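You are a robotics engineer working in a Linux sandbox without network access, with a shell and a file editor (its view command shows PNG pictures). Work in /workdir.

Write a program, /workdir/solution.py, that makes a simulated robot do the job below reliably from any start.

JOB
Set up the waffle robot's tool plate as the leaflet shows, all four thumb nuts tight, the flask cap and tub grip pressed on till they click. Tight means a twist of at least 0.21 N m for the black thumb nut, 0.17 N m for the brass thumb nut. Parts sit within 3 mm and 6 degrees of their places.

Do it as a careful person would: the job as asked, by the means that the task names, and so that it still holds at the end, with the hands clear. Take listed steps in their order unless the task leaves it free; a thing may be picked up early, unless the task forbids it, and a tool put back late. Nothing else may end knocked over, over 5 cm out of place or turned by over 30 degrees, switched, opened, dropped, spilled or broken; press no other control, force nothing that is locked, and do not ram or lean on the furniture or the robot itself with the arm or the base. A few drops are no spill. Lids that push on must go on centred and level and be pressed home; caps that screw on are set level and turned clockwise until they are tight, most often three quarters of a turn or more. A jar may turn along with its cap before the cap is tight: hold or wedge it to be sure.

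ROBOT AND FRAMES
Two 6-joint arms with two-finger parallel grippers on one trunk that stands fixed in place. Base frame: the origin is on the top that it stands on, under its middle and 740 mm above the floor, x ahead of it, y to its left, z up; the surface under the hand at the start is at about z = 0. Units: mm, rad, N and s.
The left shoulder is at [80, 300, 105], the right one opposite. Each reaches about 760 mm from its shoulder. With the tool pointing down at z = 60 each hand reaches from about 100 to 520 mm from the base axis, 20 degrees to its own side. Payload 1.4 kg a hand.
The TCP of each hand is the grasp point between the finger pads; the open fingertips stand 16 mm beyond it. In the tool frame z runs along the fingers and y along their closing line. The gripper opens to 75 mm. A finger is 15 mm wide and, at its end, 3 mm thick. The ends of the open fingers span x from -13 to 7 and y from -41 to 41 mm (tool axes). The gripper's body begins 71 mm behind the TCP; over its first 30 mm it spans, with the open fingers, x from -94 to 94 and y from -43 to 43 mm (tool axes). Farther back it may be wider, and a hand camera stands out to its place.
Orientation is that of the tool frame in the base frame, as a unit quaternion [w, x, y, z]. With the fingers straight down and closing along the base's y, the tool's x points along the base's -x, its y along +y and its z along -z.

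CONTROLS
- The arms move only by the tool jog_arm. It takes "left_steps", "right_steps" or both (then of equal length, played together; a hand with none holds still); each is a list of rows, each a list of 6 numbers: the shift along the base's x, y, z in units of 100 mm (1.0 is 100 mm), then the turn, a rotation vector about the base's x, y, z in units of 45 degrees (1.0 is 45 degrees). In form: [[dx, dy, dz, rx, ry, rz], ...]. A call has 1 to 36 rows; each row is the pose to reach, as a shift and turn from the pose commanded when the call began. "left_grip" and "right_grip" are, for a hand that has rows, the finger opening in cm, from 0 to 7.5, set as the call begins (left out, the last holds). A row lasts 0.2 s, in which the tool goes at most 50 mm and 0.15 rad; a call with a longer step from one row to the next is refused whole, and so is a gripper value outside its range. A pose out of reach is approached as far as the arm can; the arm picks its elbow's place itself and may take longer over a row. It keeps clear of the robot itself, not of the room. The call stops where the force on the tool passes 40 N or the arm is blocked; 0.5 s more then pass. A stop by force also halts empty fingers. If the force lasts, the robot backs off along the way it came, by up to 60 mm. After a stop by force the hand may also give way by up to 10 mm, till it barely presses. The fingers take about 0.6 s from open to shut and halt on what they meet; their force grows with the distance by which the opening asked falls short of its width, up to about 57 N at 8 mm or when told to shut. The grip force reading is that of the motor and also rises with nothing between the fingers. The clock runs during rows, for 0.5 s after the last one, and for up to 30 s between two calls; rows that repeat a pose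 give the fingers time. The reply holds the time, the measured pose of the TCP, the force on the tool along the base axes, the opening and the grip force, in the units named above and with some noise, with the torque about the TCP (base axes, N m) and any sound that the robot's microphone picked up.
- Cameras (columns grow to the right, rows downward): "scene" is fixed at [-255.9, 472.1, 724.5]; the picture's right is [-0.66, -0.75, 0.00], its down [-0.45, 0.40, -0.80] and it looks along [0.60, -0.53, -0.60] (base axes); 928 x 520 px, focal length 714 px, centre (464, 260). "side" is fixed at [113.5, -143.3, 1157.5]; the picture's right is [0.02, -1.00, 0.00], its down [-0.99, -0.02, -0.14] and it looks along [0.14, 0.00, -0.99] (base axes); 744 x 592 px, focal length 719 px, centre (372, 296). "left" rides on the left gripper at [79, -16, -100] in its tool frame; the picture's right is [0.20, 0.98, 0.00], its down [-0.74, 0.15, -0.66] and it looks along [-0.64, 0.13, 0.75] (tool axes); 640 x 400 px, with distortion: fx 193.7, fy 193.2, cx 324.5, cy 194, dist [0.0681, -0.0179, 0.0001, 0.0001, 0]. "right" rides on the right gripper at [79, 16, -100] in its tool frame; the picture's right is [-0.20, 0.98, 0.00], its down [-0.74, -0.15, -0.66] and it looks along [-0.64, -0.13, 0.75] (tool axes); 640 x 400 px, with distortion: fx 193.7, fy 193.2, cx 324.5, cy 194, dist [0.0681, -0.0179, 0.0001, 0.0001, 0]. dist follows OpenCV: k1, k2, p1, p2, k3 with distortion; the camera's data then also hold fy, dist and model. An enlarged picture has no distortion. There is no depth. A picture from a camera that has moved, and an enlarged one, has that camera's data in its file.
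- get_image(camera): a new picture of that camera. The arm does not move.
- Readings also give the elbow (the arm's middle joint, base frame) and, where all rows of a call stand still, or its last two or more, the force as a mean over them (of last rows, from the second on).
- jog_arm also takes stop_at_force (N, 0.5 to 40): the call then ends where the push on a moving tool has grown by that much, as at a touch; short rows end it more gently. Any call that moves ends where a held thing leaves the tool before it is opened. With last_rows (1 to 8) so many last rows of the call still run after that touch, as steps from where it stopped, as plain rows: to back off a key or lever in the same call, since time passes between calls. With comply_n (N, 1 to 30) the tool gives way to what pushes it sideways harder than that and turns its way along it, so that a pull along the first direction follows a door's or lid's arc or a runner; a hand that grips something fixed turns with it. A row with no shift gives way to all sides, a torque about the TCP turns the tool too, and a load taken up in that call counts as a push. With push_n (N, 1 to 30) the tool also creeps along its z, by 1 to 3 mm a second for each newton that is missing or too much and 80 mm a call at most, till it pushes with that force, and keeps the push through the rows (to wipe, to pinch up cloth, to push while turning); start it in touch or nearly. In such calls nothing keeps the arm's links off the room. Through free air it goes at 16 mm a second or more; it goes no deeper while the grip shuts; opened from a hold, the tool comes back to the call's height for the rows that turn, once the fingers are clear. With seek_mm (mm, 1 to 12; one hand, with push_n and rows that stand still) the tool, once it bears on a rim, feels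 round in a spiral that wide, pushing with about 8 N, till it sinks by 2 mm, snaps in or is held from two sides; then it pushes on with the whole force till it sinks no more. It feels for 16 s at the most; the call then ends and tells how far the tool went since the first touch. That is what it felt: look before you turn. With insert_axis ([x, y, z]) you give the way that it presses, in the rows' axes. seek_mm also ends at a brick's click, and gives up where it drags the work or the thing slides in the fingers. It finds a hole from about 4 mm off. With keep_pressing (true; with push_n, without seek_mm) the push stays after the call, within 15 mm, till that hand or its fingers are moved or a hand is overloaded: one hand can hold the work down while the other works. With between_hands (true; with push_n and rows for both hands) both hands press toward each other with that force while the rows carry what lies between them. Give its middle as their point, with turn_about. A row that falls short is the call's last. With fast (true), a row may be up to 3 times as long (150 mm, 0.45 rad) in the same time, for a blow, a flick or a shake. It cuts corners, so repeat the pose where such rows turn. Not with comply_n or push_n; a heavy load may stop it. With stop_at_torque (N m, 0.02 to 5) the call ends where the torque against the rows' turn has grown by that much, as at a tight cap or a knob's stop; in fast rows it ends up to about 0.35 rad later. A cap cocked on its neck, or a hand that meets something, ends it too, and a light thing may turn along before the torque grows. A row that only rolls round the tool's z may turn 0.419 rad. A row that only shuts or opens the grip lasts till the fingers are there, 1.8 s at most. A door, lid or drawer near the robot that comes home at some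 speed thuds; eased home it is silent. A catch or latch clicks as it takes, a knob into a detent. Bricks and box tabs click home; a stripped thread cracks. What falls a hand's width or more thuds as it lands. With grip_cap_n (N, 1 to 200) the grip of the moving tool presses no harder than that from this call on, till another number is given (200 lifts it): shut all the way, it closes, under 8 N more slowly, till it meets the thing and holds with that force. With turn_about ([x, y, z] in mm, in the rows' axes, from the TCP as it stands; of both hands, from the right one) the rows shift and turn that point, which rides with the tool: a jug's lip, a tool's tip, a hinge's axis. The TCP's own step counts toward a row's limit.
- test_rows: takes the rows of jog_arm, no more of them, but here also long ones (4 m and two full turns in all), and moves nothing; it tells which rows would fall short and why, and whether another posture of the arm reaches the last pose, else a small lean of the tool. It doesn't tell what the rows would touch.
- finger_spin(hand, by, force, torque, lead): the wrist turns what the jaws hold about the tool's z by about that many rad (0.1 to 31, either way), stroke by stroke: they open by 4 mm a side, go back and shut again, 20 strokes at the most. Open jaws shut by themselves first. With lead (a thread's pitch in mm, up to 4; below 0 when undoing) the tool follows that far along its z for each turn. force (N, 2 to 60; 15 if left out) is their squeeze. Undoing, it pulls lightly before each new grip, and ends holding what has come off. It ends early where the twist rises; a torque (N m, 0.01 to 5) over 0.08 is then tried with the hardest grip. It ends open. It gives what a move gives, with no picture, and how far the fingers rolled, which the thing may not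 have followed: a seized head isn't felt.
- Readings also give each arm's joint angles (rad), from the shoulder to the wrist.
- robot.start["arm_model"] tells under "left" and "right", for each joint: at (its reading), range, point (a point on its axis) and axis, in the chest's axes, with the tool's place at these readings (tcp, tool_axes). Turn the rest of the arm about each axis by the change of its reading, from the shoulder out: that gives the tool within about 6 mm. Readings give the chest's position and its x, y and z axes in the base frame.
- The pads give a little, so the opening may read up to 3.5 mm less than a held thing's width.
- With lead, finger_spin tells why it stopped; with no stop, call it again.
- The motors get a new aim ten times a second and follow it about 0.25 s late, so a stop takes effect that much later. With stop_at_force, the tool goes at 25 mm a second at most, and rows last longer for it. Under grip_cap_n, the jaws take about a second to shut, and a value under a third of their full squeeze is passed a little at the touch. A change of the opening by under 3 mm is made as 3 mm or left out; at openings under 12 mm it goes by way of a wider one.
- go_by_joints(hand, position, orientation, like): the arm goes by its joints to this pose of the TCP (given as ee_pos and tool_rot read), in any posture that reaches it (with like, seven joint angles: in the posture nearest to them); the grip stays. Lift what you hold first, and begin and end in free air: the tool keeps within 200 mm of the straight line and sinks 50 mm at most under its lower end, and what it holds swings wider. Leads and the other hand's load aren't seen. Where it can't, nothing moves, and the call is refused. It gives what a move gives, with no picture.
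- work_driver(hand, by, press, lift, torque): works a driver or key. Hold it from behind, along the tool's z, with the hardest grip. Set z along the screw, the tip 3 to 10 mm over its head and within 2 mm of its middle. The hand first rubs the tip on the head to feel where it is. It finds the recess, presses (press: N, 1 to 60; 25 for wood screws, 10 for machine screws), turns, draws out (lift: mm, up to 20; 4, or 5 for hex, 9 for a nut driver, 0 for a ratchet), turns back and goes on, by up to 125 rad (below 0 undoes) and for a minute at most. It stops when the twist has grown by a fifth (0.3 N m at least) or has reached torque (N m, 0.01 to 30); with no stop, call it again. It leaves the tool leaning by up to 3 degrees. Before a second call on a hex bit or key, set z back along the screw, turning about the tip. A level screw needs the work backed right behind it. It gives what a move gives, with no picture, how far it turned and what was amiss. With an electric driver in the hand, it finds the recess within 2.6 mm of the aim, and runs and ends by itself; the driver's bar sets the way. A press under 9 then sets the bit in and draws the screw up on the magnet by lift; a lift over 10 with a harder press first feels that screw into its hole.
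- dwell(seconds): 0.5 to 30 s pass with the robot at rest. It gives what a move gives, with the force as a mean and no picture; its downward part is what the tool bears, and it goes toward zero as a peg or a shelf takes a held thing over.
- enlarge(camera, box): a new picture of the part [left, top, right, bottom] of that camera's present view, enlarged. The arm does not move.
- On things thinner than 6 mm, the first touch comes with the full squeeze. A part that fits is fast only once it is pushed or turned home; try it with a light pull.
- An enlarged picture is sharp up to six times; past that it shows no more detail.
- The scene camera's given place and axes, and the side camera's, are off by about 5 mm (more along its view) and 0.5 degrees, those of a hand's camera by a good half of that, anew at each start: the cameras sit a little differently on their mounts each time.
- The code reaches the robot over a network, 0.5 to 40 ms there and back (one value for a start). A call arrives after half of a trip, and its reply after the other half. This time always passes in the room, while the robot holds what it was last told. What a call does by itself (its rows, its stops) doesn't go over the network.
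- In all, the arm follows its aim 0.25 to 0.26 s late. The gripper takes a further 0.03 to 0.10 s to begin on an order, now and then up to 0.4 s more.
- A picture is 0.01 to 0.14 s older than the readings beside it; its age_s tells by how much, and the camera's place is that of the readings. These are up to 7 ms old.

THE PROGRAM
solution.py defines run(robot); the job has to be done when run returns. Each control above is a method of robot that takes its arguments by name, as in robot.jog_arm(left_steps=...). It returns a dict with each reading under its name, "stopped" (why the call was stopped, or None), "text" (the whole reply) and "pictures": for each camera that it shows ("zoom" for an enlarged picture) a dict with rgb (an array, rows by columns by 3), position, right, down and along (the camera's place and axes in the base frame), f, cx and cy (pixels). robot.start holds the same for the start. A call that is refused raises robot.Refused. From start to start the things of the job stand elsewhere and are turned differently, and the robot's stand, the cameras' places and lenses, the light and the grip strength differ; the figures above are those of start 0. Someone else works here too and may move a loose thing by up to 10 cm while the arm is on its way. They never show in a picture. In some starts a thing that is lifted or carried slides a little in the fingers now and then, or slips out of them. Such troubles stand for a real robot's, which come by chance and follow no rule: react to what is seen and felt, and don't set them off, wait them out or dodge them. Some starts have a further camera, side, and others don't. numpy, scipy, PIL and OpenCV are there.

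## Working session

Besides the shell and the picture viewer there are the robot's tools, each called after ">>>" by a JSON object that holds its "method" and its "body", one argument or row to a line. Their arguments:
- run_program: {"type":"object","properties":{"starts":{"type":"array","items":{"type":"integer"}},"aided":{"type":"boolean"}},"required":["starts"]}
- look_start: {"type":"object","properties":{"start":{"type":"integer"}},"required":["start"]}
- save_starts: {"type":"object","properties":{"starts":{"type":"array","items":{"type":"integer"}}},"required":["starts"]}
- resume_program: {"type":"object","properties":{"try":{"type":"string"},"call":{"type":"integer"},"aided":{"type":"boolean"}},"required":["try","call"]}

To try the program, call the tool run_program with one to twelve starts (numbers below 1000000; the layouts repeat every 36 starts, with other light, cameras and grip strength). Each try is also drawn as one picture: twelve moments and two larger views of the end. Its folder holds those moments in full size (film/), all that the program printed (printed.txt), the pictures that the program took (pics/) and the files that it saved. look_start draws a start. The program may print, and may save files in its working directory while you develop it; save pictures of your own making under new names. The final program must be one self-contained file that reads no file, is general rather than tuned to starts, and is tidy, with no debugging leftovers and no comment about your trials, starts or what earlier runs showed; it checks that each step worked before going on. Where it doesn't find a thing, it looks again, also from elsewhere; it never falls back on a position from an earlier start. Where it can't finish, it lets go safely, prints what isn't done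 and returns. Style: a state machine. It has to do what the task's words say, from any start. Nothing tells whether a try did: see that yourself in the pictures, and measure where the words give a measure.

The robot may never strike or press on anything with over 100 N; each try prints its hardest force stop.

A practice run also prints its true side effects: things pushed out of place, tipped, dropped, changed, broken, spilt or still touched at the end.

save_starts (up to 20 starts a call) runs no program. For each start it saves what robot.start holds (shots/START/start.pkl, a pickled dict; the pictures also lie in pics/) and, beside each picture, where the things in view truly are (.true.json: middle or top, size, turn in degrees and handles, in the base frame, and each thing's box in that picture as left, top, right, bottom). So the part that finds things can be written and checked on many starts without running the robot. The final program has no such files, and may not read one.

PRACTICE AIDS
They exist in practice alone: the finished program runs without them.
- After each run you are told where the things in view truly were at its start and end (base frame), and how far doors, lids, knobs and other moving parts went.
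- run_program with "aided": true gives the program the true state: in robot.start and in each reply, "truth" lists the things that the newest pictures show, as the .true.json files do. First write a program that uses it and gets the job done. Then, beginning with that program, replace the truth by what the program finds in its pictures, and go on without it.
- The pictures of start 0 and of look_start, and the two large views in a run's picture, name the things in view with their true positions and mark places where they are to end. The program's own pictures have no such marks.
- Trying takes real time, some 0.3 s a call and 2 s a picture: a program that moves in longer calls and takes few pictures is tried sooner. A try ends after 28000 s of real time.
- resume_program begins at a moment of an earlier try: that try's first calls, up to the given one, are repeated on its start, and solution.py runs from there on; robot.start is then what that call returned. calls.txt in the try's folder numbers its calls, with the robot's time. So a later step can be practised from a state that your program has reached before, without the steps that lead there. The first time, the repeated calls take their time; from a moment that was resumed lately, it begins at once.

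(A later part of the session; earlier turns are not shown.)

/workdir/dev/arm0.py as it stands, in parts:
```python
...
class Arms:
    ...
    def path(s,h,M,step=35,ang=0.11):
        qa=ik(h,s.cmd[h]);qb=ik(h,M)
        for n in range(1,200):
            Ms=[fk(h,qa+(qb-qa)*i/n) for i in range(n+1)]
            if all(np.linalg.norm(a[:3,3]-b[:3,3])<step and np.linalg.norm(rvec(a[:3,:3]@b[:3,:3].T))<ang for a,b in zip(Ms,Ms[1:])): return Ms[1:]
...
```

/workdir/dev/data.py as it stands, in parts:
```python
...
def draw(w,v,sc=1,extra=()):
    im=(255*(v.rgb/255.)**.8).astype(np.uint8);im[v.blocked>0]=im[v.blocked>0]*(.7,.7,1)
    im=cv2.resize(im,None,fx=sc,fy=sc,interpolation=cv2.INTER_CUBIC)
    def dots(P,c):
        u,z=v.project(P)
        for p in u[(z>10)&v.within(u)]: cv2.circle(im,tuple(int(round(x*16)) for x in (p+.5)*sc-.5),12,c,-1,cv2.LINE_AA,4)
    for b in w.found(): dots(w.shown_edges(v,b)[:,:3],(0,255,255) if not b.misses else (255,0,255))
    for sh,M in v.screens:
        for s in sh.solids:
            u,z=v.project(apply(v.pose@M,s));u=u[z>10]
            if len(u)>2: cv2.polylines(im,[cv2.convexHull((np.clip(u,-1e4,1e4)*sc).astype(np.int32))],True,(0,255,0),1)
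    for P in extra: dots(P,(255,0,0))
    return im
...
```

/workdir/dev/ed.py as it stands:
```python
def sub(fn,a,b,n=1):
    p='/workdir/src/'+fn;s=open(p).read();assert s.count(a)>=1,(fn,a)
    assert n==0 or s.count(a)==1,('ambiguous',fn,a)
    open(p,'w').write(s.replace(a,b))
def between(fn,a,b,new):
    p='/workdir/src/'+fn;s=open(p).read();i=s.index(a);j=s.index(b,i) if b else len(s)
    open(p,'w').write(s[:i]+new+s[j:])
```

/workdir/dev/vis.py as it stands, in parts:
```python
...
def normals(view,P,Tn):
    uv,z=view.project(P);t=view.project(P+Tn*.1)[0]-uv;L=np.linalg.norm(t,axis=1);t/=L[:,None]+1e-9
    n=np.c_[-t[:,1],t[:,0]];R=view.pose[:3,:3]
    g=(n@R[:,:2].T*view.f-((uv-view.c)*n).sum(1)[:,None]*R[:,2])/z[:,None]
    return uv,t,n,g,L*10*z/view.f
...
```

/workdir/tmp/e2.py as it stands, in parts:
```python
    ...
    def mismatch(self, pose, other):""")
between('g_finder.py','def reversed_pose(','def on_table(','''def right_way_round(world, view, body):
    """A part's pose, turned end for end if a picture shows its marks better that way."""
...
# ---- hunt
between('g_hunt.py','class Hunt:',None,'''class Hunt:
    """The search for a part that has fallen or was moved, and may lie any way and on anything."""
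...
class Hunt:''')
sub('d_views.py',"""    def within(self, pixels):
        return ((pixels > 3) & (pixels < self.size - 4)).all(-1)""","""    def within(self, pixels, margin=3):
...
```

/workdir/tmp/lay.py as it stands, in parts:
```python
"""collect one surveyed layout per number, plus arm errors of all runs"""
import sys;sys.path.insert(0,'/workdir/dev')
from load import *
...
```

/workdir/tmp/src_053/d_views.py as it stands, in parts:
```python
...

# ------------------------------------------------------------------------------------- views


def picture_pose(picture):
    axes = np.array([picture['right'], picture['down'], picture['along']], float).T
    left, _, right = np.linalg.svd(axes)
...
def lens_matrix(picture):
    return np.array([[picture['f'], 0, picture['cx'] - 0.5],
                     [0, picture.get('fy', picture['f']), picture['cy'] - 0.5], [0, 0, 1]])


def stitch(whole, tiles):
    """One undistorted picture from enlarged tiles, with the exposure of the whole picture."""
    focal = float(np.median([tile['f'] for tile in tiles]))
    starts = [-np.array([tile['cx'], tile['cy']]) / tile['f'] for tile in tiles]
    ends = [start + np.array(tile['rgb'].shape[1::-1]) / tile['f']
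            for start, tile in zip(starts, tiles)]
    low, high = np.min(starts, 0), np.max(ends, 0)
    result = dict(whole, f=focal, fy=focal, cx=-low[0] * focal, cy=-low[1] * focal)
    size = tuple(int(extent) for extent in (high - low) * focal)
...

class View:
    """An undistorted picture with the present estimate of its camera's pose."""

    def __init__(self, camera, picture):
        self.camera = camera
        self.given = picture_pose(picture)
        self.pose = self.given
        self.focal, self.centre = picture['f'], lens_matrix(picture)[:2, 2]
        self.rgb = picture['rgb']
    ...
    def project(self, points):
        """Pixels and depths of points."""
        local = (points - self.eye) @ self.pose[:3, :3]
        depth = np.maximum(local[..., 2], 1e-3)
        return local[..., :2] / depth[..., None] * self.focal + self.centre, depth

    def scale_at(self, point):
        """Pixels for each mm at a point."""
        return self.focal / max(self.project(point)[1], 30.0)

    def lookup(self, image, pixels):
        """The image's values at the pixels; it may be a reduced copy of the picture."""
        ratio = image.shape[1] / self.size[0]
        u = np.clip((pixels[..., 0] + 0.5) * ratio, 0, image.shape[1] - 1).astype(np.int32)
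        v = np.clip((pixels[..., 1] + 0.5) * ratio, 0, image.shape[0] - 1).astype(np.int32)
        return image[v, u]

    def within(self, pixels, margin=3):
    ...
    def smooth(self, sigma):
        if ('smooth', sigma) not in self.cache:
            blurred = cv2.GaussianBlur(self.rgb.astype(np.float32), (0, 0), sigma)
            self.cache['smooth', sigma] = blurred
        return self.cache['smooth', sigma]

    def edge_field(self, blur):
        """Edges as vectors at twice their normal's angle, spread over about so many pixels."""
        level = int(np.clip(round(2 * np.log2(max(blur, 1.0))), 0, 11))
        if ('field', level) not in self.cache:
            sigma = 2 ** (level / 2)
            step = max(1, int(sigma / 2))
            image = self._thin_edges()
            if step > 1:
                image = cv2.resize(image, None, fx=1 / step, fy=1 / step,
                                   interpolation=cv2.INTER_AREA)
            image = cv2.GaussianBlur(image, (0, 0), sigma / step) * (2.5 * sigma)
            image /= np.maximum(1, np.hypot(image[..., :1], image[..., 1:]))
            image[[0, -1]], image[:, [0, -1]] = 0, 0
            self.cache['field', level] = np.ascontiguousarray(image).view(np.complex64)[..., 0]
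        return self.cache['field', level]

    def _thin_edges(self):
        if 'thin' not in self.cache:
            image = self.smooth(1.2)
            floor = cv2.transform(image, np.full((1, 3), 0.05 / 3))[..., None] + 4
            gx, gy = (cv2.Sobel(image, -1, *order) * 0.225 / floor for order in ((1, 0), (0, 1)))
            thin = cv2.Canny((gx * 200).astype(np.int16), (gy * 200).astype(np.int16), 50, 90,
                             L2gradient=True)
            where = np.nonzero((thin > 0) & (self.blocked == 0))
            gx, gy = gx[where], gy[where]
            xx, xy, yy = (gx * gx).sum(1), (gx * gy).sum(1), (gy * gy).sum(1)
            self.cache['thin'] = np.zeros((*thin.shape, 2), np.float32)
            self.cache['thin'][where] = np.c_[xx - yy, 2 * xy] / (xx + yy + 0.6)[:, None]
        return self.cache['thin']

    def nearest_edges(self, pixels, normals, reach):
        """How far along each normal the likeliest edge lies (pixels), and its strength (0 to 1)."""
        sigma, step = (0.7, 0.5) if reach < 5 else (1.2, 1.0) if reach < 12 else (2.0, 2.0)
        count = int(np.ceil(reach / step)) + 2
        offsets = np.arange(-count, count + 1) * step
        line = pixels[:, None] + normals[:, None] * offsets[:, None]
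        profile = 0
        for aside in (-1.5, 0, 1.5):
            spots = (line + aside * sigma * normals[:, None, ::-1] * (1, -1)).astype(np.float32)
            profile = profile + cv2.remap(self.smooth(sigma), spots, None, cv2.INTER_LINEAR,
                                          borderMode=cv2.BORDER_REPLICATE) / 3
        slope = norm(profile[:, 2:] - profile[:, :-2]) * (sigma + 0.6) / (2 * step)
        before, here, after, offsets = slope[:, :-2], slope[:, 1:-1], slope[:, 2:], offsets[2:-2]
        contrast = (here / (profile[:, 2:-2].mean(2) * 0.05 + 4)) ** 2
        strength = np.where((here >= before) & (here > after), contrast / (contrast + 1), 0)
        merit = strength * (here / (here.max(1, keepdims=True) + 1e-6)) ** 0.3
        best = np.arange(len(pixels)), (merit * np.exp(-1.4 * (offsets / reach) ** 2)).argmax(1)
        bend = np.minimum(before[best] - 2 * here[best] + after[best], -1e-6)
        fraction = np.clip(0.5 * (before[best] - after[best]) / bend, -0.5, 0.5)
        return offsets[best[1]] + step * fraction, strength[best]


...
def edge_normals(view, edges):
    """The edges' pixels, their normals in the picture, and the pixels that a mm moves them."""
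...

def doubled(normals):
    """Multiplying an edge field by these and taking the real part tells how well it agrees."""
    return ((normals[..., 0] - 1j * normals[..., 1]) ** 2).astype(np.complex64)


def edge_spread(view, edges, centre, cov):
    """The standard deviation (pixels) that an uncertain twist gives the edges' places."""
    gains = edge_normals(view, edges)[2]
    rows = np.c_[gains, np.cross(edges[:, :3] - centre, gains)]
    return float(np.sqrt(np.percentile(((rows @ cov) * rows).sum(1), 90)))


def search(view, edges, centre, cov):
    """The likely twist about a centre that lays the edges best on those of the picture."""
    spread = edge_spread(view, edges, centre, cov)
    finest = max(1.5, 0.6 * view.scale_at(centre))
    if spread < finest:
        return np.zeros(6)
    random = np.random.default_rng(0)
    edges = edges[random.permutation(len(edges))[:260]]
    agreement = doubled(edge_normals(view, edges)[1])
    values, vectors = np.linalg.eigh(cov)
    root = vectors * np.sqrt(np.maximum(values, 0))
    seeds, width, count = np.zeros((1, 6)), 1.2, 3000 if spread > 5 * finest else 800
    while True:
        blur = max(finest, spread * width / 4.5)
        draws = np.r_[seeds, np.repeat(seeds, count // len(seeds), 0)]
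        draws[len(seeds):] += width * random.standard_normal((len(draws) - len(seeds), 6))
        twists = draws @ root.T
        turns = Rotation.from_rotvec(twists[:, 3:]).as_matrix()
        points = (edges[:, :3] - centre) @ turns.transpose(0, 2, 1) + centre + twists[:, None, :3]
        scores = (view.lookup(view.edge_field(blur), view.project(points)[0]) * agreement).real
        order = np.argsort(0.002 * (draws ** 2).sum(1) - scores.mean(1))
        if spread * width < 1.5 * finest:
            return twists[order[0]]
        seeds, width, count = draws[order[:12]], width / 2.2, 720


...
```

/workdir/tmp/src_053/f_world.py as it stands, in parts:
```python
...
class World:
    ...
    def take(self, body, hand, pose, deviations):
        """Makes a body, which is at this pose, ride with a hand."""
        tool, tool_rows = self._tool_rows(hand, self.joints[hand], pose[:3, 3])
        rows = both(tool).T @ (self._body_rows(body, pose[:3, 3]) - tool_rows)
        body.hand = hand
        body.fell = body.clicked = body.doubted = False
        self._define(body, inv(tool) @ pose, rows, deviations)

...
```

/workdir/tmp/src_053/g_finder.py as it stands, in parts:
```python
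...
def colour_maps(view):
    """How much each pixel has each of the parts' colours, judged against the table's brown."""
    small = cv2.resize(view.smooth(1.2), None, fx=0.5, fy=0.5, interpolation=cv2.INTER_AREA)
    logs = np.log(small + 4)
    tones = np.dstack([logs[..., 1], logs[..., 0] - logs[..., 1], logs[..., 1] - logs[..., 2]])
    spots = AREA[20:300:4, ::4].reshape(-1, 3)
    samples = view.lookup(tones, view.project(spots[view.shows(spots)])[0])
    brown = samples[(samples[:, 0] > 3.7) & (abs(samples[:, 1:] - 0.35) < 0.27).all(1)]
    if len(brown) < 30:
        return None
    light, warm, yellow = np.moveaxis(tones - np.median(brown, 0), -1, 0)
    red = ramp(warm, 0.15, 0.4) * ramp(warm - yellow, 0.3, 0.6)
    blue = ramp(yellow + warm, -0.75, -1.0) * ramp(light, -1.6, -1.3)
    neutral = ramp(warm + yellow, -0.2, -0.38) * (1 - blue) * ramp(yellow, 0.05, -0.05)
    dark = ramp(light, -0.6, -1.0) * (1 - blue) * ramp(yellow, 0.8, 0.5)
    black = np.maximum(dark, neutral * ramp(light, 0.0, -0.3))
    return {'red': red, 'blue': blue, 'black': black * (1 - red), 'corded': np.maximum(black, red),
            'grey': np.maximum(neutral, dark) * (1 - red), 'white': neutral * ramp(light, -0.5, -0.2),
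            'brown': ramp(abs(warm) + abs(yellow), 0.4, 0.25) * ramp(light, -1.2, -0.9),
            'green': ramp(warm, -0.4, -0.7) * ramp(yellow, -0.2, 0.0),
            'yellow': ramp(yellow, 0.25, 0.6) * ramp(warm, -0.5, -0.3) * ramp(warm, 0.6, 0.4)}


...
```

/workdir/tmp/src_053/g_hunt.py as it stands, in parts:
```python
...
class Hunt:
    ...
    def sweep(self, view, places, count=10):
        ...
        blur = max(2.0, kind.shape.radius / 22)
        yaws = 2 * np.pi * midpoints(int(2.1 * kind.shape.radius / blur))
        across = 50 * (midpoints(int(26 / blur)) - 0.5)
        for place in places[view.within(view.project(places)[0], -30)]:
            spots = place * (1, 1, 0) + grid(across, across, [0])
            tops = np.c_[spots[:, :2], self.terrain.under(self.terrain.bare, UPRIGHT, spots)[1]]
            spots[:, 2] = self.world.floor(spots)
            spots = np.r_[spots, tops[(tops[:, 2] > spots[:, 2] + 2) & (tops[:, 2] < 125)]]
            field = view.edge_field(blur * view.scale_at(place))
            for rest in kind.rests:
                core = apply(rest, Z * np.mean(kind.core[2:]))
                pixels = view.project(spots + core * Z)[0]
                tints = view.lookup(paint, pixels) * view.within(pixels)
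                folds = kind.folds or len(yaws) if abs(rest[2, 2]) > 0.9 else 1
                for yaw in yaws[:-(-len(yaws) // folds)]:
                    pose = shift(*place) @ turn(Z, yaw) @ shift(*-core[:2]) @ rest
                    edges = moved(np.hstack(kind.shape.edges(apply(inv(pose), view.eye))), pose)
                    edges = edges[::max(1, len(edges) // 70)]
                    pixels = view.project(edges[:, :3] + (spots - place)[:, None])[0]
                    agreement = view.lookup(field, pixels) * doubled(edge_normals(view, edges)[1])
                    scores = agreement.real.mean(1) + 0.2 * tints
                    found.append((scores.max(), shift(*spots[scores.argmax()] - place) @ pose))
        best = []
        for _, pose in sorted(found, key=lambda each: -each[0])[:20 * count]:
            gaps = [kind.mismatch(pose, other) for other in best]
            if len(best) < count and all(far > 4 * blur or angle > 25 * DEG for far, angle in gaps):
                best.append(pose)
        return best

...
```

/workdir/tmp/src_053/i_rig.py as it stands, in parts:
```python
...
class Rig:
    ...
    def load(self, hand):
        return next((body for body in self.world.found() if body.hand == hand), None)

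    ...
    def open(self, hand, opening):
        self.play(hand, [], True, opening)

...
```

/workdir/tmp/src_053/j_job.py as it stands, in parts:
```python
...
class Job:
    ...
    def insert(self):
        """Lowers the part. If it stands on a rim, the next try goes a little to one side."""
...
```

```bash
cd /workdir; cat > tmp/e.py <<'EOF'
import sys;sys.path.insert(0,'/workdir/dev')
from ed import *
between('d_views.py','def stitch(','class View','''def undistorted(picture, focal, corner, size):
    """A window of an ideal camera, filled from a picture, and how deep in the picture each pixel lies."""
    ideal = lens_matrix({'f': focal, 'cx': -corner[0], 'cy': -corner[1]})
    u, v = cv2.initUndistortRectifyMap(lens_matrix(picture), np.array(picture.get('dist', np.zeros(5))),
                                       None, ideal, size.tolist(), cv2.CV_32F)
    height, width = picture['rgb'].shape[:2]
    rgb = cv2.remap(picture['rgb'], u, v, cv2.INTER_CUBIC, borderMode=cv2.BORDER_REPLICATE)
    return rgb, np.minimum(np.minimum(u, width - 1 - u, out=u), np.minimum(v, height - 1 - v, out=v))


def stitch(whole, tiles):
    """One undistorted picture from enlarged tiles, with the exposure of the whole picture."""
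    focal = float(np.median([tile['f'] for tile in tiles]))
    spans = np.array([(np.array([(0, 0), tile['rgb'].shape[1::-1]]) - (tile['cx'], tile['cy']))
                      * focal / tile['f'] for tile in tiles])
    corner = spans[:, 0].min(0)
    spans = (spans - corner).astype(int)
    backdrop, depth = undistorted(whole, focal, corner, spans[:, 1].max(0))
    result, weights = backdrop.copy(), np.full(depth.shape, 1e-3, np.float32)
    for tile, (start, end) in zip(tiles, spans):
        rgb, inside = undistorted(tile, focal, corner + start, end - start)
        window = np.s_[start[1]:end[1], start[0]:end[0]]
        shared = (inside > 0) & (depth[window] > 0) & (rgb[..., 0] < 240)
        gain = (backdrop[window][shared].sum(0) + 1) / (rgb[shared].sum(0) + 1)
        weight = np.clip(inside, 0, 30) ** 2
        result[window] = cv2.blendLinear(result[window], cv2.transform(rgb, np.diag(gain)),
                                         weights[window], weight)
        weights[window] += weight
    return dict(whole, rgb=result, f=focal, fy=focal, cx=-corner[0], cy=-corner[1],
                blank=(weights < 0.5) & (depth < 0))


''')
sub('d_views.py','''        if ('smooth', sigma) not in self.cache:
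            blurred = cv2.GaussianBlur(self.rgb.astype(np.float32), (0, 0), sigma)
            self.cache['smooth', sigma] = blurred
''','''        """The blurred picture, with so many SHADES to each of its levels."""
        if ('smooth', sigma) not in self.cache:
            self.cache['smooth', sigma] = cv2.GaussianBlur(self.rgb * np.int16(SHADES), (0, 0), sigma)
''')
sub('d_views.py','''------- views

''','''------- views

SHADES = 32

''')
between('d_views.py',"            image = self.smooth(1.2)\n            floor","            xx, xy, yy =",'''            image = self.smooth(1.2)
            gains = 45 / (image.mean(2, np.float32, keepdims=True) * 0.05 + 4 * SHADES)
            gx, gy = (cv2.Sobel(image, -1, *order) for order in ((1, 0), (0, 1)))
            for slopes in (gx, gy):
                np.multiply(slopes, gains, out=slopes, casting='unsafe')
            thin = cv2.Canny(gx, gy, 50, 90, L2gradient=True)
            where = np.nonzero((thin > 0) & (self.blocked == 0))
            gx, gy = gx[where] / 200, gy[where] / 200
''')
sub('d_views.py',"""                                          borderMode=cv2.BORDER_REPLICATE) / 3
        slope""","""                                          borderMode=cv2.BORDER_REPLICATE) / np.float32(3 * SHADES)
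        slope""")
sub('d_views.py',"""            image = cv2.GaussianBlur(image, (0, 0), sigma / step) * (2.5 * sigma)
            image /= np.maximum(1, np.hypot(image[..., :1], image[..., 1:]))
""","""            image = cv2.GaussianBlur(image, (0, 0), sigma / step)
            image /= np.maximum(0.4 / sigma, np.hypot(image[..., :1], image[..., 1:]))
""")
sub('g_finder.py',"logs = np.log(small + 4)","logs = np.log(small / np.float32(SHADES) + 4)")
EOF
python3 tmp/e.py; grep -n "smooth(" src/*.py dev/*.py; python3 tmp/mem.py b; python3 -c "
import numpy as np
for c in ('scene','side'):
    a,b=[np.load('/workdir/tmp/st_%s_%s.npy'%(c,x)).astype(int) for x in 'ab'];print(a.shape,b.shape,abs(a-b).mean(),np.percentile(abs(a-b),[99,99.9]))"
```

```text
src/d_views.py:101:    def smooth(self, sigma):
src/d_views.py:125:            image = self.smooth(1.2)
src/d_views.py:147:            profile = profile + cv2.remap(self.smooth(sigma), spots, None, cv2.INTER_LINEAR,
src/g_finder.py:16:    small = cv2.resize(view.smooth(1.2), None, fx=0.5, fy=0.5, interpolation=cv2.INTER_AREA)
85/96
/workdir/runs/054_start72/pics/004_scene.json (1082, 1701, 3) [151.15918004 134.4308893  114.65254917] 0.0009242144177449168 142/142 0.7s
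thin 144/154
scan 230/286 19 [('smooth', 1.2), 'thin', ('field', 4), ('field', 2), ('field', 1), ('smooth', 0.7), ('field', 5), ('field', 7), ('field', 6)] 10.4s
/workdir/runs/054_start72/pics/011_side.json (1406, 1768, 3) [122.5170697  114.30892812 101.10338771] 0.0018416547054317953 186/286 0.8s
thin 219/286
scan 294/343 19 [('smooth', 1.2), 'thin', ('field', 5), ('field', 3), ('field', 1), ('smooth', 0.7), ('field', 2)] 7.7s
[[313.7, -149.6], [573.0, -143.2], [494.2, -450.0], [242.1, -408.5], [147.6, -79.4], [306.3, 100.9], [156.5, -240.4], [214.2, 112.2], [477.5, 48.6], [504.3, -19.2], [414.5, 189.2], [484.7, 187.3], [473.9, 112.4], [506.3, -110.4], [544.3, -540.3], [475.7, -341.7], [436.0, -117.4], [541.4, -457.1], [474.9, -189.5]]
(1082, 1701, 3) (1082, 1701, 3) 0.5060243276851752 [1. 4.]
(1406, 1768, 3) (1406, 1768, 3) 0.5555797819729709 [1. 2.]
```

```bash
cd /workdir; cat > tmp/mem2.py <<'EOF'
import sys,tracemalloc
sys.path.insert(0,'/workdir/src')
import j_job,g_finder,f_world,d_views,c_shapes,g_hunt
P={}
def wrap(m,n):
    fn=getattr(m,n)
    def w(*a,**k):
        c=tracemalloc.get_traced_memory()[0];tracemalloc.reset_peak();r=fn(*a,**k)
        if n=='spot': r=list(r)
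        p=tracemalloc.get_traced_memory()[1];P[n]=max(P.get(n,(0,0)),((p-c)>>20,c>>20));return r
    setattr(m,n,w)
for n in('spot','colour_maps','search','explained','visible_edges','refine'): wrap(g_finder,n)
wrap(d_views.View,'edge_field')
tracemalloc.start();sys.argv=['','b'];exec(open('/workdir/tmp/mem.py').read());print(P)
EOF
python3 tmp/mem2.py | tail -3 | cut -c1-300
```

```text
scan 264/353 19 [('smooth', 1.2), 'thin', ('field', 5), ('field', 3), ('field', 1), ('smooth', 0.7), ('field', 2)] 10.4s
[[313.7, -149.6], [573.0, -143.2], [494.2, -450.0], [242.1, -408.5], [147.6, -79.4], [306.3, 100.9], [156.5, -240.4], [214.2, 112.2], [477.5, 48.6], [504.3, -19.2], [414.5, 189.2], [484.7, 187.3], [473.9, 112.4], [506.3, -110.4], [544.3, -540.3], [475.7, -341.7], [436.0, -117.4], [541.4, -457.1], [4
{'colour_maps': (58, 121), 'explained': (4, 142), 'spot': (32, 150), 'visible_edges': (7, 99), 'edge_field': (37, 105), 'search': (49, 53), 'refine': (21, 85)}
```

```bash
cd /workdir; cat > tmp/e.py <<'EOF'
import sys;sys.path.insert(0,'/workdir/dev')
from ed import *
between('d_views.py','    def edge_field(','    def _thin_edges','''    def agreement(self, pixels, normals, blur):
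        """How well the picture's edges agree, within a blur, with edges at each row of pixels."""
        x, y = normals.T
        doubled = np.c_[x * x - y * y, 2 * x * y].astype(np.float32) / (127 * len(normals))
        return self.lookup(self._edge_field(blur), pixels).reshape(len(pixels), -1) @ doubled.ravel()

    def _edge_field(self, blur):
        """Edges as vectors up to 127 long at twice their normal's angle, spread over some pixels."""
        level = int(np.clip(round(2 * np.log2(max(blur, 1.0))), 0, 11))
        if ('field', level) not in self.cache:
            sigma = 2 ** (level / 2)
            step = max(1, int(sigma / 2))
            image = cv2.resize(self._thin_edges().astype(np.float32), None, fx=1 / step, fy=1 / step,
                               interpolation=cv2.INTER_AREA)
            cv2.GaussianBlur(image, (0, 0), sigma / step, image)
            image /= np.maximum(0.4 / sigma, np.hypot(image[..., :1], image[..., 1:]) / 127)
            image[[0, -1]], image[:, [0, -1]] = 0, 0
            self.cache['field', level] = image.round(out=image).astype(np.int8)
        return self.cache['field', level]

''')
sub('d_views.py',"np.zeros((*thin.shape, 2), np.float32)","np.zeros((*thin.shape, 2), np.int8)")
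sub('d_views.py',"= np.c_[xx - yy, 2 * xy] / (xx","= 127 * np.c_[xx - yy, 2 * xy] / (xx")
sub('d_views.py',"        return image[v, u]\n","        return image.reshape(-1, *image.shape[2:]).take(v * image.shape[1] + u, 0)\n")
between('d_views.py','def doubled(','def edge_spread','')
sub('d_views.py',"    agreement = doubled(edge_normals(view, edges)[1])\n","    normals = edge_normals(view, edges)[1]\n")
sub('d_views.py',"""        scores = (view.lookup(view.edge_field(blur), view.project(points)[0]) * agreement).real
        order = np.argsort(0.002 * (draws ** 2).sum(1) - scores.mean(1))
""","""        scores = view.agreement(view.project(points)[0], normals, blur)
        order = np.argsort(0.002 * (draws ** 2).sum(1) - scores)
""")
sub('g_hunt.py',"            field = view.edge_field(blur * view.scale_at(place))\n","")
sub('g_hunt.py',"""                    agreement = view.lookup(field, pixels) * doubled(edge_normals(view, edges)[1])
                    scores = agreement.real.mean(1) + 0.2 * tints
""","""                    scores = view.agreement(pixels, edge_normals(view, edges)[1], blur * view.scale_at(place))
                    scores += 0.2 * tints
""")
EOF
python3 tmp/e.py; grep -n "edge_field\|doubled" src/*.py dev/*.py | cut -c1-120; python3 tmp/mem.py b
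```

```text
src/d_views.py:110:        doubled = np.c_[x * x - y * y, 2 * x * y].astype(np.float32) / (127 * len(normals))
src/d_views.py:111:        return self.lookup(self._edge_field(blur), pixels).reshape(len(pixels), -1) @ doubled.ravel()
src/d_views.py:113:    def _edge_field(self, blur):
86/97
/workdir/runs/054_start72/pics/004_scene.json (1082, 1701, 3) [151.15918004 134.4308893  114.65254917] 0.0009242144177449168 142/142 0.6s
thin 144/155
scan 190/245 19 [('smooth', 1.2), 'thin', ('field', 4), ('field', 2), ('field', 1), ('smooth', 0.7), ('field', 5), ('field', 7), ('field', 6)] 8.8s
/workdir/runs/054_start72/pics/011_side.json (1406, 1768, 3) [122.5170697  114.30892812 101.10338771] 0.0018416547054317953 190/245 0.7s
thin 190/245
scan 184/283 19 [('smooth', 1.2), 'thin', ('field', 5), ('field', 3), ('field', 1), ('smooth', 0.7), ('field', 2)] 8.2s
[[313.7, -149.6], [573.1, -143.3], [494.2, -450.0], [242.1, -408.5], [147.6, -79.4], [306.3, 100.8], [156.5, -240.4], [214.2, 112.2], [477.5, 48.6], [504.3, -19.2], [414.5, 189.2], [484.8, 187.2], [473.9, 112.4], [506.3, -110.4], [544.4, -540.3], [475.7, -341.8], [436.0, -117.4], [541.4, -457.1], [474.9, -189.6]]
```

```bash
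cd /workdir; sed -i 's|im=(255\*(v.rgb/255.)\*\*.8).astype(np.uint8);im\[v.blocked>0\]=im\[v.blocked>0\]\*(.7,.7,1)|im=cv2.LUT(v.rgb,(255*(np.arange(256)/255.)**.8).astype(np.uint8));im[...,:2][v.blocked>0]//=2|' dev/data.py; grep -c LUT dev/data.py; cat > tmp/tw.py <<'EOF'
import glob,re,sys
for run in sorted(sum(([p[:-8] for p in glob.glob('/workdir/runs/%s_start*/log.txt'%a)] for a in sys.argv[1:]),[])):
    L=open(run+'/log.txt').read().split('\n');out=[];dr=[]
    for i,l in enumerate(L):
        if 'REACH_NUT' in l: dr=[]
        if 'stop_at_torque' in l: dr.append(float(re.search(r'M \[\S+ \S+ (\S+)\]',l)[1]))
        if ' TIGHTEN' in l:
            ms=[]
            for j in range(i+1,i+70):
                if re.search(r'\] [A-Z_]+ ',L[j]): break
                if 'jog_ar' in L[j]: ms.append(re.search(r'M \[\S+ \S+ (\S+)\]',L[j])[1])
            ms=[round(float(m)*100) for m in ms[:-2]];k=ms.index(max(ms))
            out.append('%dx%d:%s%s'%(len(dr),100*sorted(dr)[len(dr)//2],ms[max(k-2,0):],'' if 'CHECK' in L[j] else '!'))
    print(run[-7:],' '.join(out).replace(', ',','))
EOF
python3 tmp/tw.py 054
```

```text
1Traceback (most recent call last):
  File "/workdir/tmp/tw.py", line 12, in <module>
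    ms=[round(float(m)*100) for m in ms[:-2]];k=ms.index(max(ms))
                                                         ~~~^^^^
ValueError: max() iterable argument is empty
```

```bash
cd /workdir; sed -n 30,100p src/a_geometry.py; sed -n 150,245p src/c_shapes.py; sed -n 284,370p src/c_shapes.py; python3 dev/build.py; awk 'length>110' tmp/built.py | wc -l; awk 'length>100' tmp/built.py | wc -l; python3 -m pyflakes tmp/built.py 2>&1 | head
```

```text
    """The rotation vector of a rotation matrix or of a pose."""
    return Rotation.from_matrix(matrix[..., :3, :3]).as_rotvec()


def frame(rotation=np.eye(3), origin=(0, 0, 0)):
    pose = np.eye(4)
    pose[:3, :3], pose[:3, 3] = rotation, origin
    return pose


def shift(x=0.0, y=0.0, z=0.0):
    return frame(origin=(x, y, z))


def turn(axis, angle):
    return frame(rot(axis * angle))


def inv(pose):
    rotation = pose[:3, :3].T
    return frame(rotation, -rotation @ pose[:3, 3])


def apply(pose, points):
    return np.asarray(points, float) @ pose[:3, :3].T + pose[:3, 3]


def nudged(pose, twist):
    """The pose shifted by twist[:3] and turned about its own origin by twist[3:]."""
    return frame(rot(twist[3:]) @ pose[:3, :3], pose[:3, 3] + twist[:3])


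def twist_between(start, end):
    """The twist that nudges one pose into another."""
    return np.r_[end[:3, 3] - start[:3, 3], rotvec(end[:3, :3] @ start[:3, :3].T)]


def lever(offset):
    """Takes a twist about one point to the same motion about the point at this offset."""
    x, y, z = offset
    matrix = np.eye(6)
    matrix[:3, 3:] = [[0, z, -y], [-z, 0, x], [y, -x, 0]]
    return matrix


def both(rotation):
    """Turns both halves of a twist into other axes."""
    return np.kron(np.eye(2), rotation[:3, :3])


def heading(pose):
    return np.arctan2(pose[1, 0], pose[0, 0])


def norm(vectors):
    return np.linalg.norm(vectors, axis=-1)


def unit(vectors):
    return vectors / (norm(vectors)[..., None] + 1e-12)


def grid(*axes):
    """All combinations of the values on the axes, one in each row."""
    return np.stack(np.meshgrid(*axes, indexing='ij'), -1).reshape(-1, len(axes)).astype(float)
            out = np.c_[np.cos(angle), np.sin(angle), 0 * angle]
            rows = np.c_[flanks[:, :3] + out * flanks[:, 3:4], unit(out * flanks[:, 4:5] + Z)]
            yield rows[(abs(cosine) < 0.97) & (out[:, :2] * flanks[:, 5:7] >= 0).all(1)]

    def hides(self, points, eye, grow, count=None):
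        """Which sight lines from the points to the eye pass through the grown solids."""
        hidden = np.zeros(len(points), bool)
        sight = eye - points
        nearest = np.clip(((self.middle - points) * sight).sum(1) / (sight * sight).sum(1), 0, 1)
        near = norm(points + sight * nearest[:, None] - self.middle) < self.radius + 3
        if near.any() and self.solids:
            planes = self.planes[:count].reshape(-1, 4)
            depth = grow - planes[:, 3] - points[near] @ planes[:, :3].T
            rate = sight[near] @ planes[:, :3].T
            rate[abs(rate) < 1e-9] = 1e-9
            crossing, size = depth / rate, (-1, *self.planes[:count].shape[:2])
            enters = np.where(rate < 0, crossing, 0).reshape(size).max(2)
            leaves = np.where(rate > 0, crossing, 1).reshape(size).min(2)
            hidden[near] = (np.maximum(enters, 0) < np.minimum(leaves, 1)).any(1)
        return hidden


# Each part's origin is the middle of its main body's underside, as it sits on the plate. The
# plate's x runs to the right and its y away from the robot.

PLATE_TOP, STUD_Y, STUD_TOP, PIN_GAP = 12.0, -78.0, 34.0, 26.0
STUD_X = {'dock': -125.0, 'holder': -35.0, 'cradle': 50.0}
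HOLE_Y = {'dock': -67.0, 'holder': -69.0, 'cradle': -105.0}
TUBE, PULL_PINS = (130.0, 45.0), (130.0, -55.0)


def plate_shape():
    shape = Shape(5.0)
    shape.block(0, 0, 350, 200, 0, PLATE_TOP, 7)
    shape.spacing = 2.0
    for x in STUD_X.values():
        shape.pin(x, STUD_Y, 8, PLATE_TOP, STUD_TOP, 1.5)
        shape.pin(x, STUD_Y + PIN_GAP, 8, PLATE_TOP, 23, 1.5)
    for side in (1, -1):
        shape.pin(PULL_PINS[0] + 13 * side, PULL_PINS[1], 8, PLATE_TOP, 26, 1.5)
    for i, j in CORNERS:
        shape.disc(165 * i, 90 * j, 4.2, PLATE_TOP, 'mark')
    shape.rod(*TUBE, 32, PLATE_TOP, 64)
    return shape


def mount_shape(kind):
    """The dock, the holder or the cradle, with its tab."""
    shape = Shape(2.5 if kind == 'cradle' else 2.0)
    if kind == 'dock':
        shape.tray(70, 54, 12, 4, 4)
    elif kind == 'cradle':
        shape.tray(58, 130, 16, 3, 4)
    else:
        shape.block(0, 0, 58, 58, 0, 36, 4)
        shape.disc(0, 0, 51, 36, 'rim')
    root = HOLE_Y[kind] + 40
    shape.block(0, root - 25.5, 30, 59, 0, 10, 4, keep=lambda x, y: y < root - 1,
                corners=((1, -1), (-1, -1)))
    for y in (HOLE_Y[kind], HOLE_Y[kind] + PIN_GAP):
        shape.disc(0, y, 9, 10, 'rim')
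    return shape


def fork_body_shape():
    shape = Shape()
    shape.block(0, 0, 60, 44, 0, 10, 2, rings=('foot',))
    shape.block(0, 0, 25, 44, 10, 16, 0.3, rings=('top',), corners=())
    for i in (1, -1):
        shape.block(27.75 * i, 0, 4.5, 44, 10, 16, 0.3, rings=('top',), corners=((i, 1), (i, -1)))
        for j in (1, -1):
            shape.block(19 * i, 20.25 * j, 15, 3.5, 10, 13, 0.1, rings=('top',), corners=(),
                        keep=lambda x, y: abs(abs(x) - 19) < 6.5)
    shape.pin(0, 0, 6, 16, 45, 1)
    return shape


def skewer_shape():
    shape = Shape()
    shape.block(0, 0, 12, 36, 0, 12)
    shape.wire(grid([0], np.arange(19.5, 92, 3), [6]), Y, 1.5)
    shape.solid(0, 62, 2.4, 88, 4.8, 7.2)
    return shape


def clamp_shape():
    shape = Shape()
    shape.block(0, 0, 60, 36, 0, 16, 2.5, rings=('top',))
    shape.ring(0, 0, 60, 36, 2.5, 0, 'foot', keep=lambda x, y: abs(abs(x) - 19) > 7)
    shape.disc(0, 0, 6.8, 16, 'rim')
    shape.disc(0, 0, 6.8, 0, 'mouth')
    for x in (19, -19):
        shape.ring(x, 0, 13, 36, 0.1, 0, 'mouth', keep=lambda x, y: abs(y) < 17.5)
    return shape


    shape.opaque = len(shape.solids)
    shape.walls(-12, 50, 98, 46, 2, 2)
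    return shape


def pull_shape():
    shape = Shape()
    shape.block(0, 0, 50, 36, 25, 31.5, 4, rings=('top',))
    shape.block(0, 0, 50, 36, 0, 19.5, 4, rings=('foot',))
    shape.block(0, 0, 52.6, 38.6, 19.5, 25, 5)
    return shape


def brush_shape():
    shape = Shape()
    shape.rod(0, 0, 30, 48, 71.5)
    shape.rod(0, 0, 22, 38, 48, rings=('foot',))
    shape.flank(0, 0, (8, 6), (0, 24))
    shape.disc(0, 0, 16, 0, 'foot')
    shape.solid(0, 0, 12, 12, 0, 38, 6)
    shape.solid(0, 0, 15.5, 15.5, 0, 3, 7.75)
    return shape


def grip_shape():
    shape = Shape()
    shape.block(0, 0, 32, 22, 0, 27, 2)
    shape.ring(0, 0, 32, 22, 2, 11, 'seam')
    shape.ring(0, 0, 12.2, 12.2, 0.1, 0, 'mouth')
    return shape


def stand_shape():
    shape = Shape()
    shape.block(0, 0, 46, 46, 0, 52, 4)
    shape.disc(0, 0, 24, 52, 'rim')
    return shape


def leaflet_shape(width=423.0, depth=157.0, height=260.0):
    shape = Shape(6.0)
    face = [(-width / 2, 0, 0), (width / 2, 0, 0), (width / 2, depth, height),
            (-width / 2, depth, height)]
    for start, end in zip(face, face[1:] + face[:1]):
        shape.line(start, end)
    shape.hull(face + [(side * width / 2, 2 * depth, 0) for side in (1, -1)])
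    return shape


OPEN = 75.0
TIP_IN, TIP_OUT, TIP_BACK = (5.04, 0.17, 15.6), (5.99, 2.71, 15.87), (-6.24, -0.12, 14.55)
KNUCKLE, ROOT, HEEL = (6.09, 7.56, -12.01), (6.34, 24.99, -54.31), (-40.58, 1.13, -24.8)


def finger_shape(side):
    """One finger in the tool frame, with its pad at y = 0."""
    shape = Shape()
    corners = [TIP_IN, TIP_OUT, TIP_BACK, KNUCKLE, ROOT, HEEL, (6, 0, -10), (7, 2.5, -63),
               (7, 26, -63), (-50, 1, -63), (-50, 20, -63)]
    shape.hull(np.array(corners) * (1, side, 1))
    return shape


def open_fingers_shape():
    """The outline that the open fingers show to their own camera."""
    shape = Shape(1.0)
    for side, (start, end, first, last) in itertools.product((1, -1), (
            (TIP_OUT, KNUCKLE, 0.08, 0.9), (KNUCKLE, ROOT, 0.05, 0.8), (TIP_IN, TIP_OUT, 0.2, 0.8),
            (TIP_IN, TIP_BACK, 0.25, 0.85), (TIP_BACK, HEEL, 0.08, 0.7))):
        start, end = (np.array([start, end]) + Y * OPEN / 2) * (1, side, 1)
        shape.line(start + first * (end - start), start + last * (end - start))
    shape.radius = 60.0
    return shape


def palm_shape():
    shape = Shape()
    shape.solid(-42, 0, 104, 110, -90, -60)
    shape.solid(-44, 0, 70, 70, -200, -90, 35)
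    return shape


FINGERS = {side: finger_shape(side) for side in (1, -1)}
PALM = palm_shape()
/workdir/tmp/built.py 2956 lines
9
102
python3.13: No module named pyflakes
```

```bash
cd /workdir; ls; ls src dev; wc -l src/*.py; cat dev/cfg.json; cat solution.py | head -40
```

```text
dev
pics
runs
shots
solution.py
src
start0
tmp
dev:
__pycache__
arm0.py
build.py
cal0.py
cfg.json
data.py
ed.py
fing0.py
fing1.py
fit0.py
fit1.py
fixlead.py
hand0.py
hooks.py
kin.py
load.py
mod0.py
rect.py
selfcol.py
twist.py
vis.py

src:
__pycache__
a_geometry.py
b_kinematics.py
c_shapes.py
d_views.py
e_parts.py
f_world.py
f_world2.py
g_finder.py
g_hunt.py
h_planner.py
i_rig.py
j_job.py
    94 src/a_geometry.py
    87 src/b_kinematics.py
   367 src/c_shapes.py
   277 src/d_views.py
   192 src/e_parts.py
   345 src/f_world.py
   108 src/f_world2.py
   261 src/g_finder.py
   116 src/g_hunt.py
   323 src/h_planner.py
   268 src/i_rig.py
   519 src/j_job.py
  2957 total
{"keep":0}
import sys
sys.path.insert(0,'/workdir/dev')
from hooks import run
```

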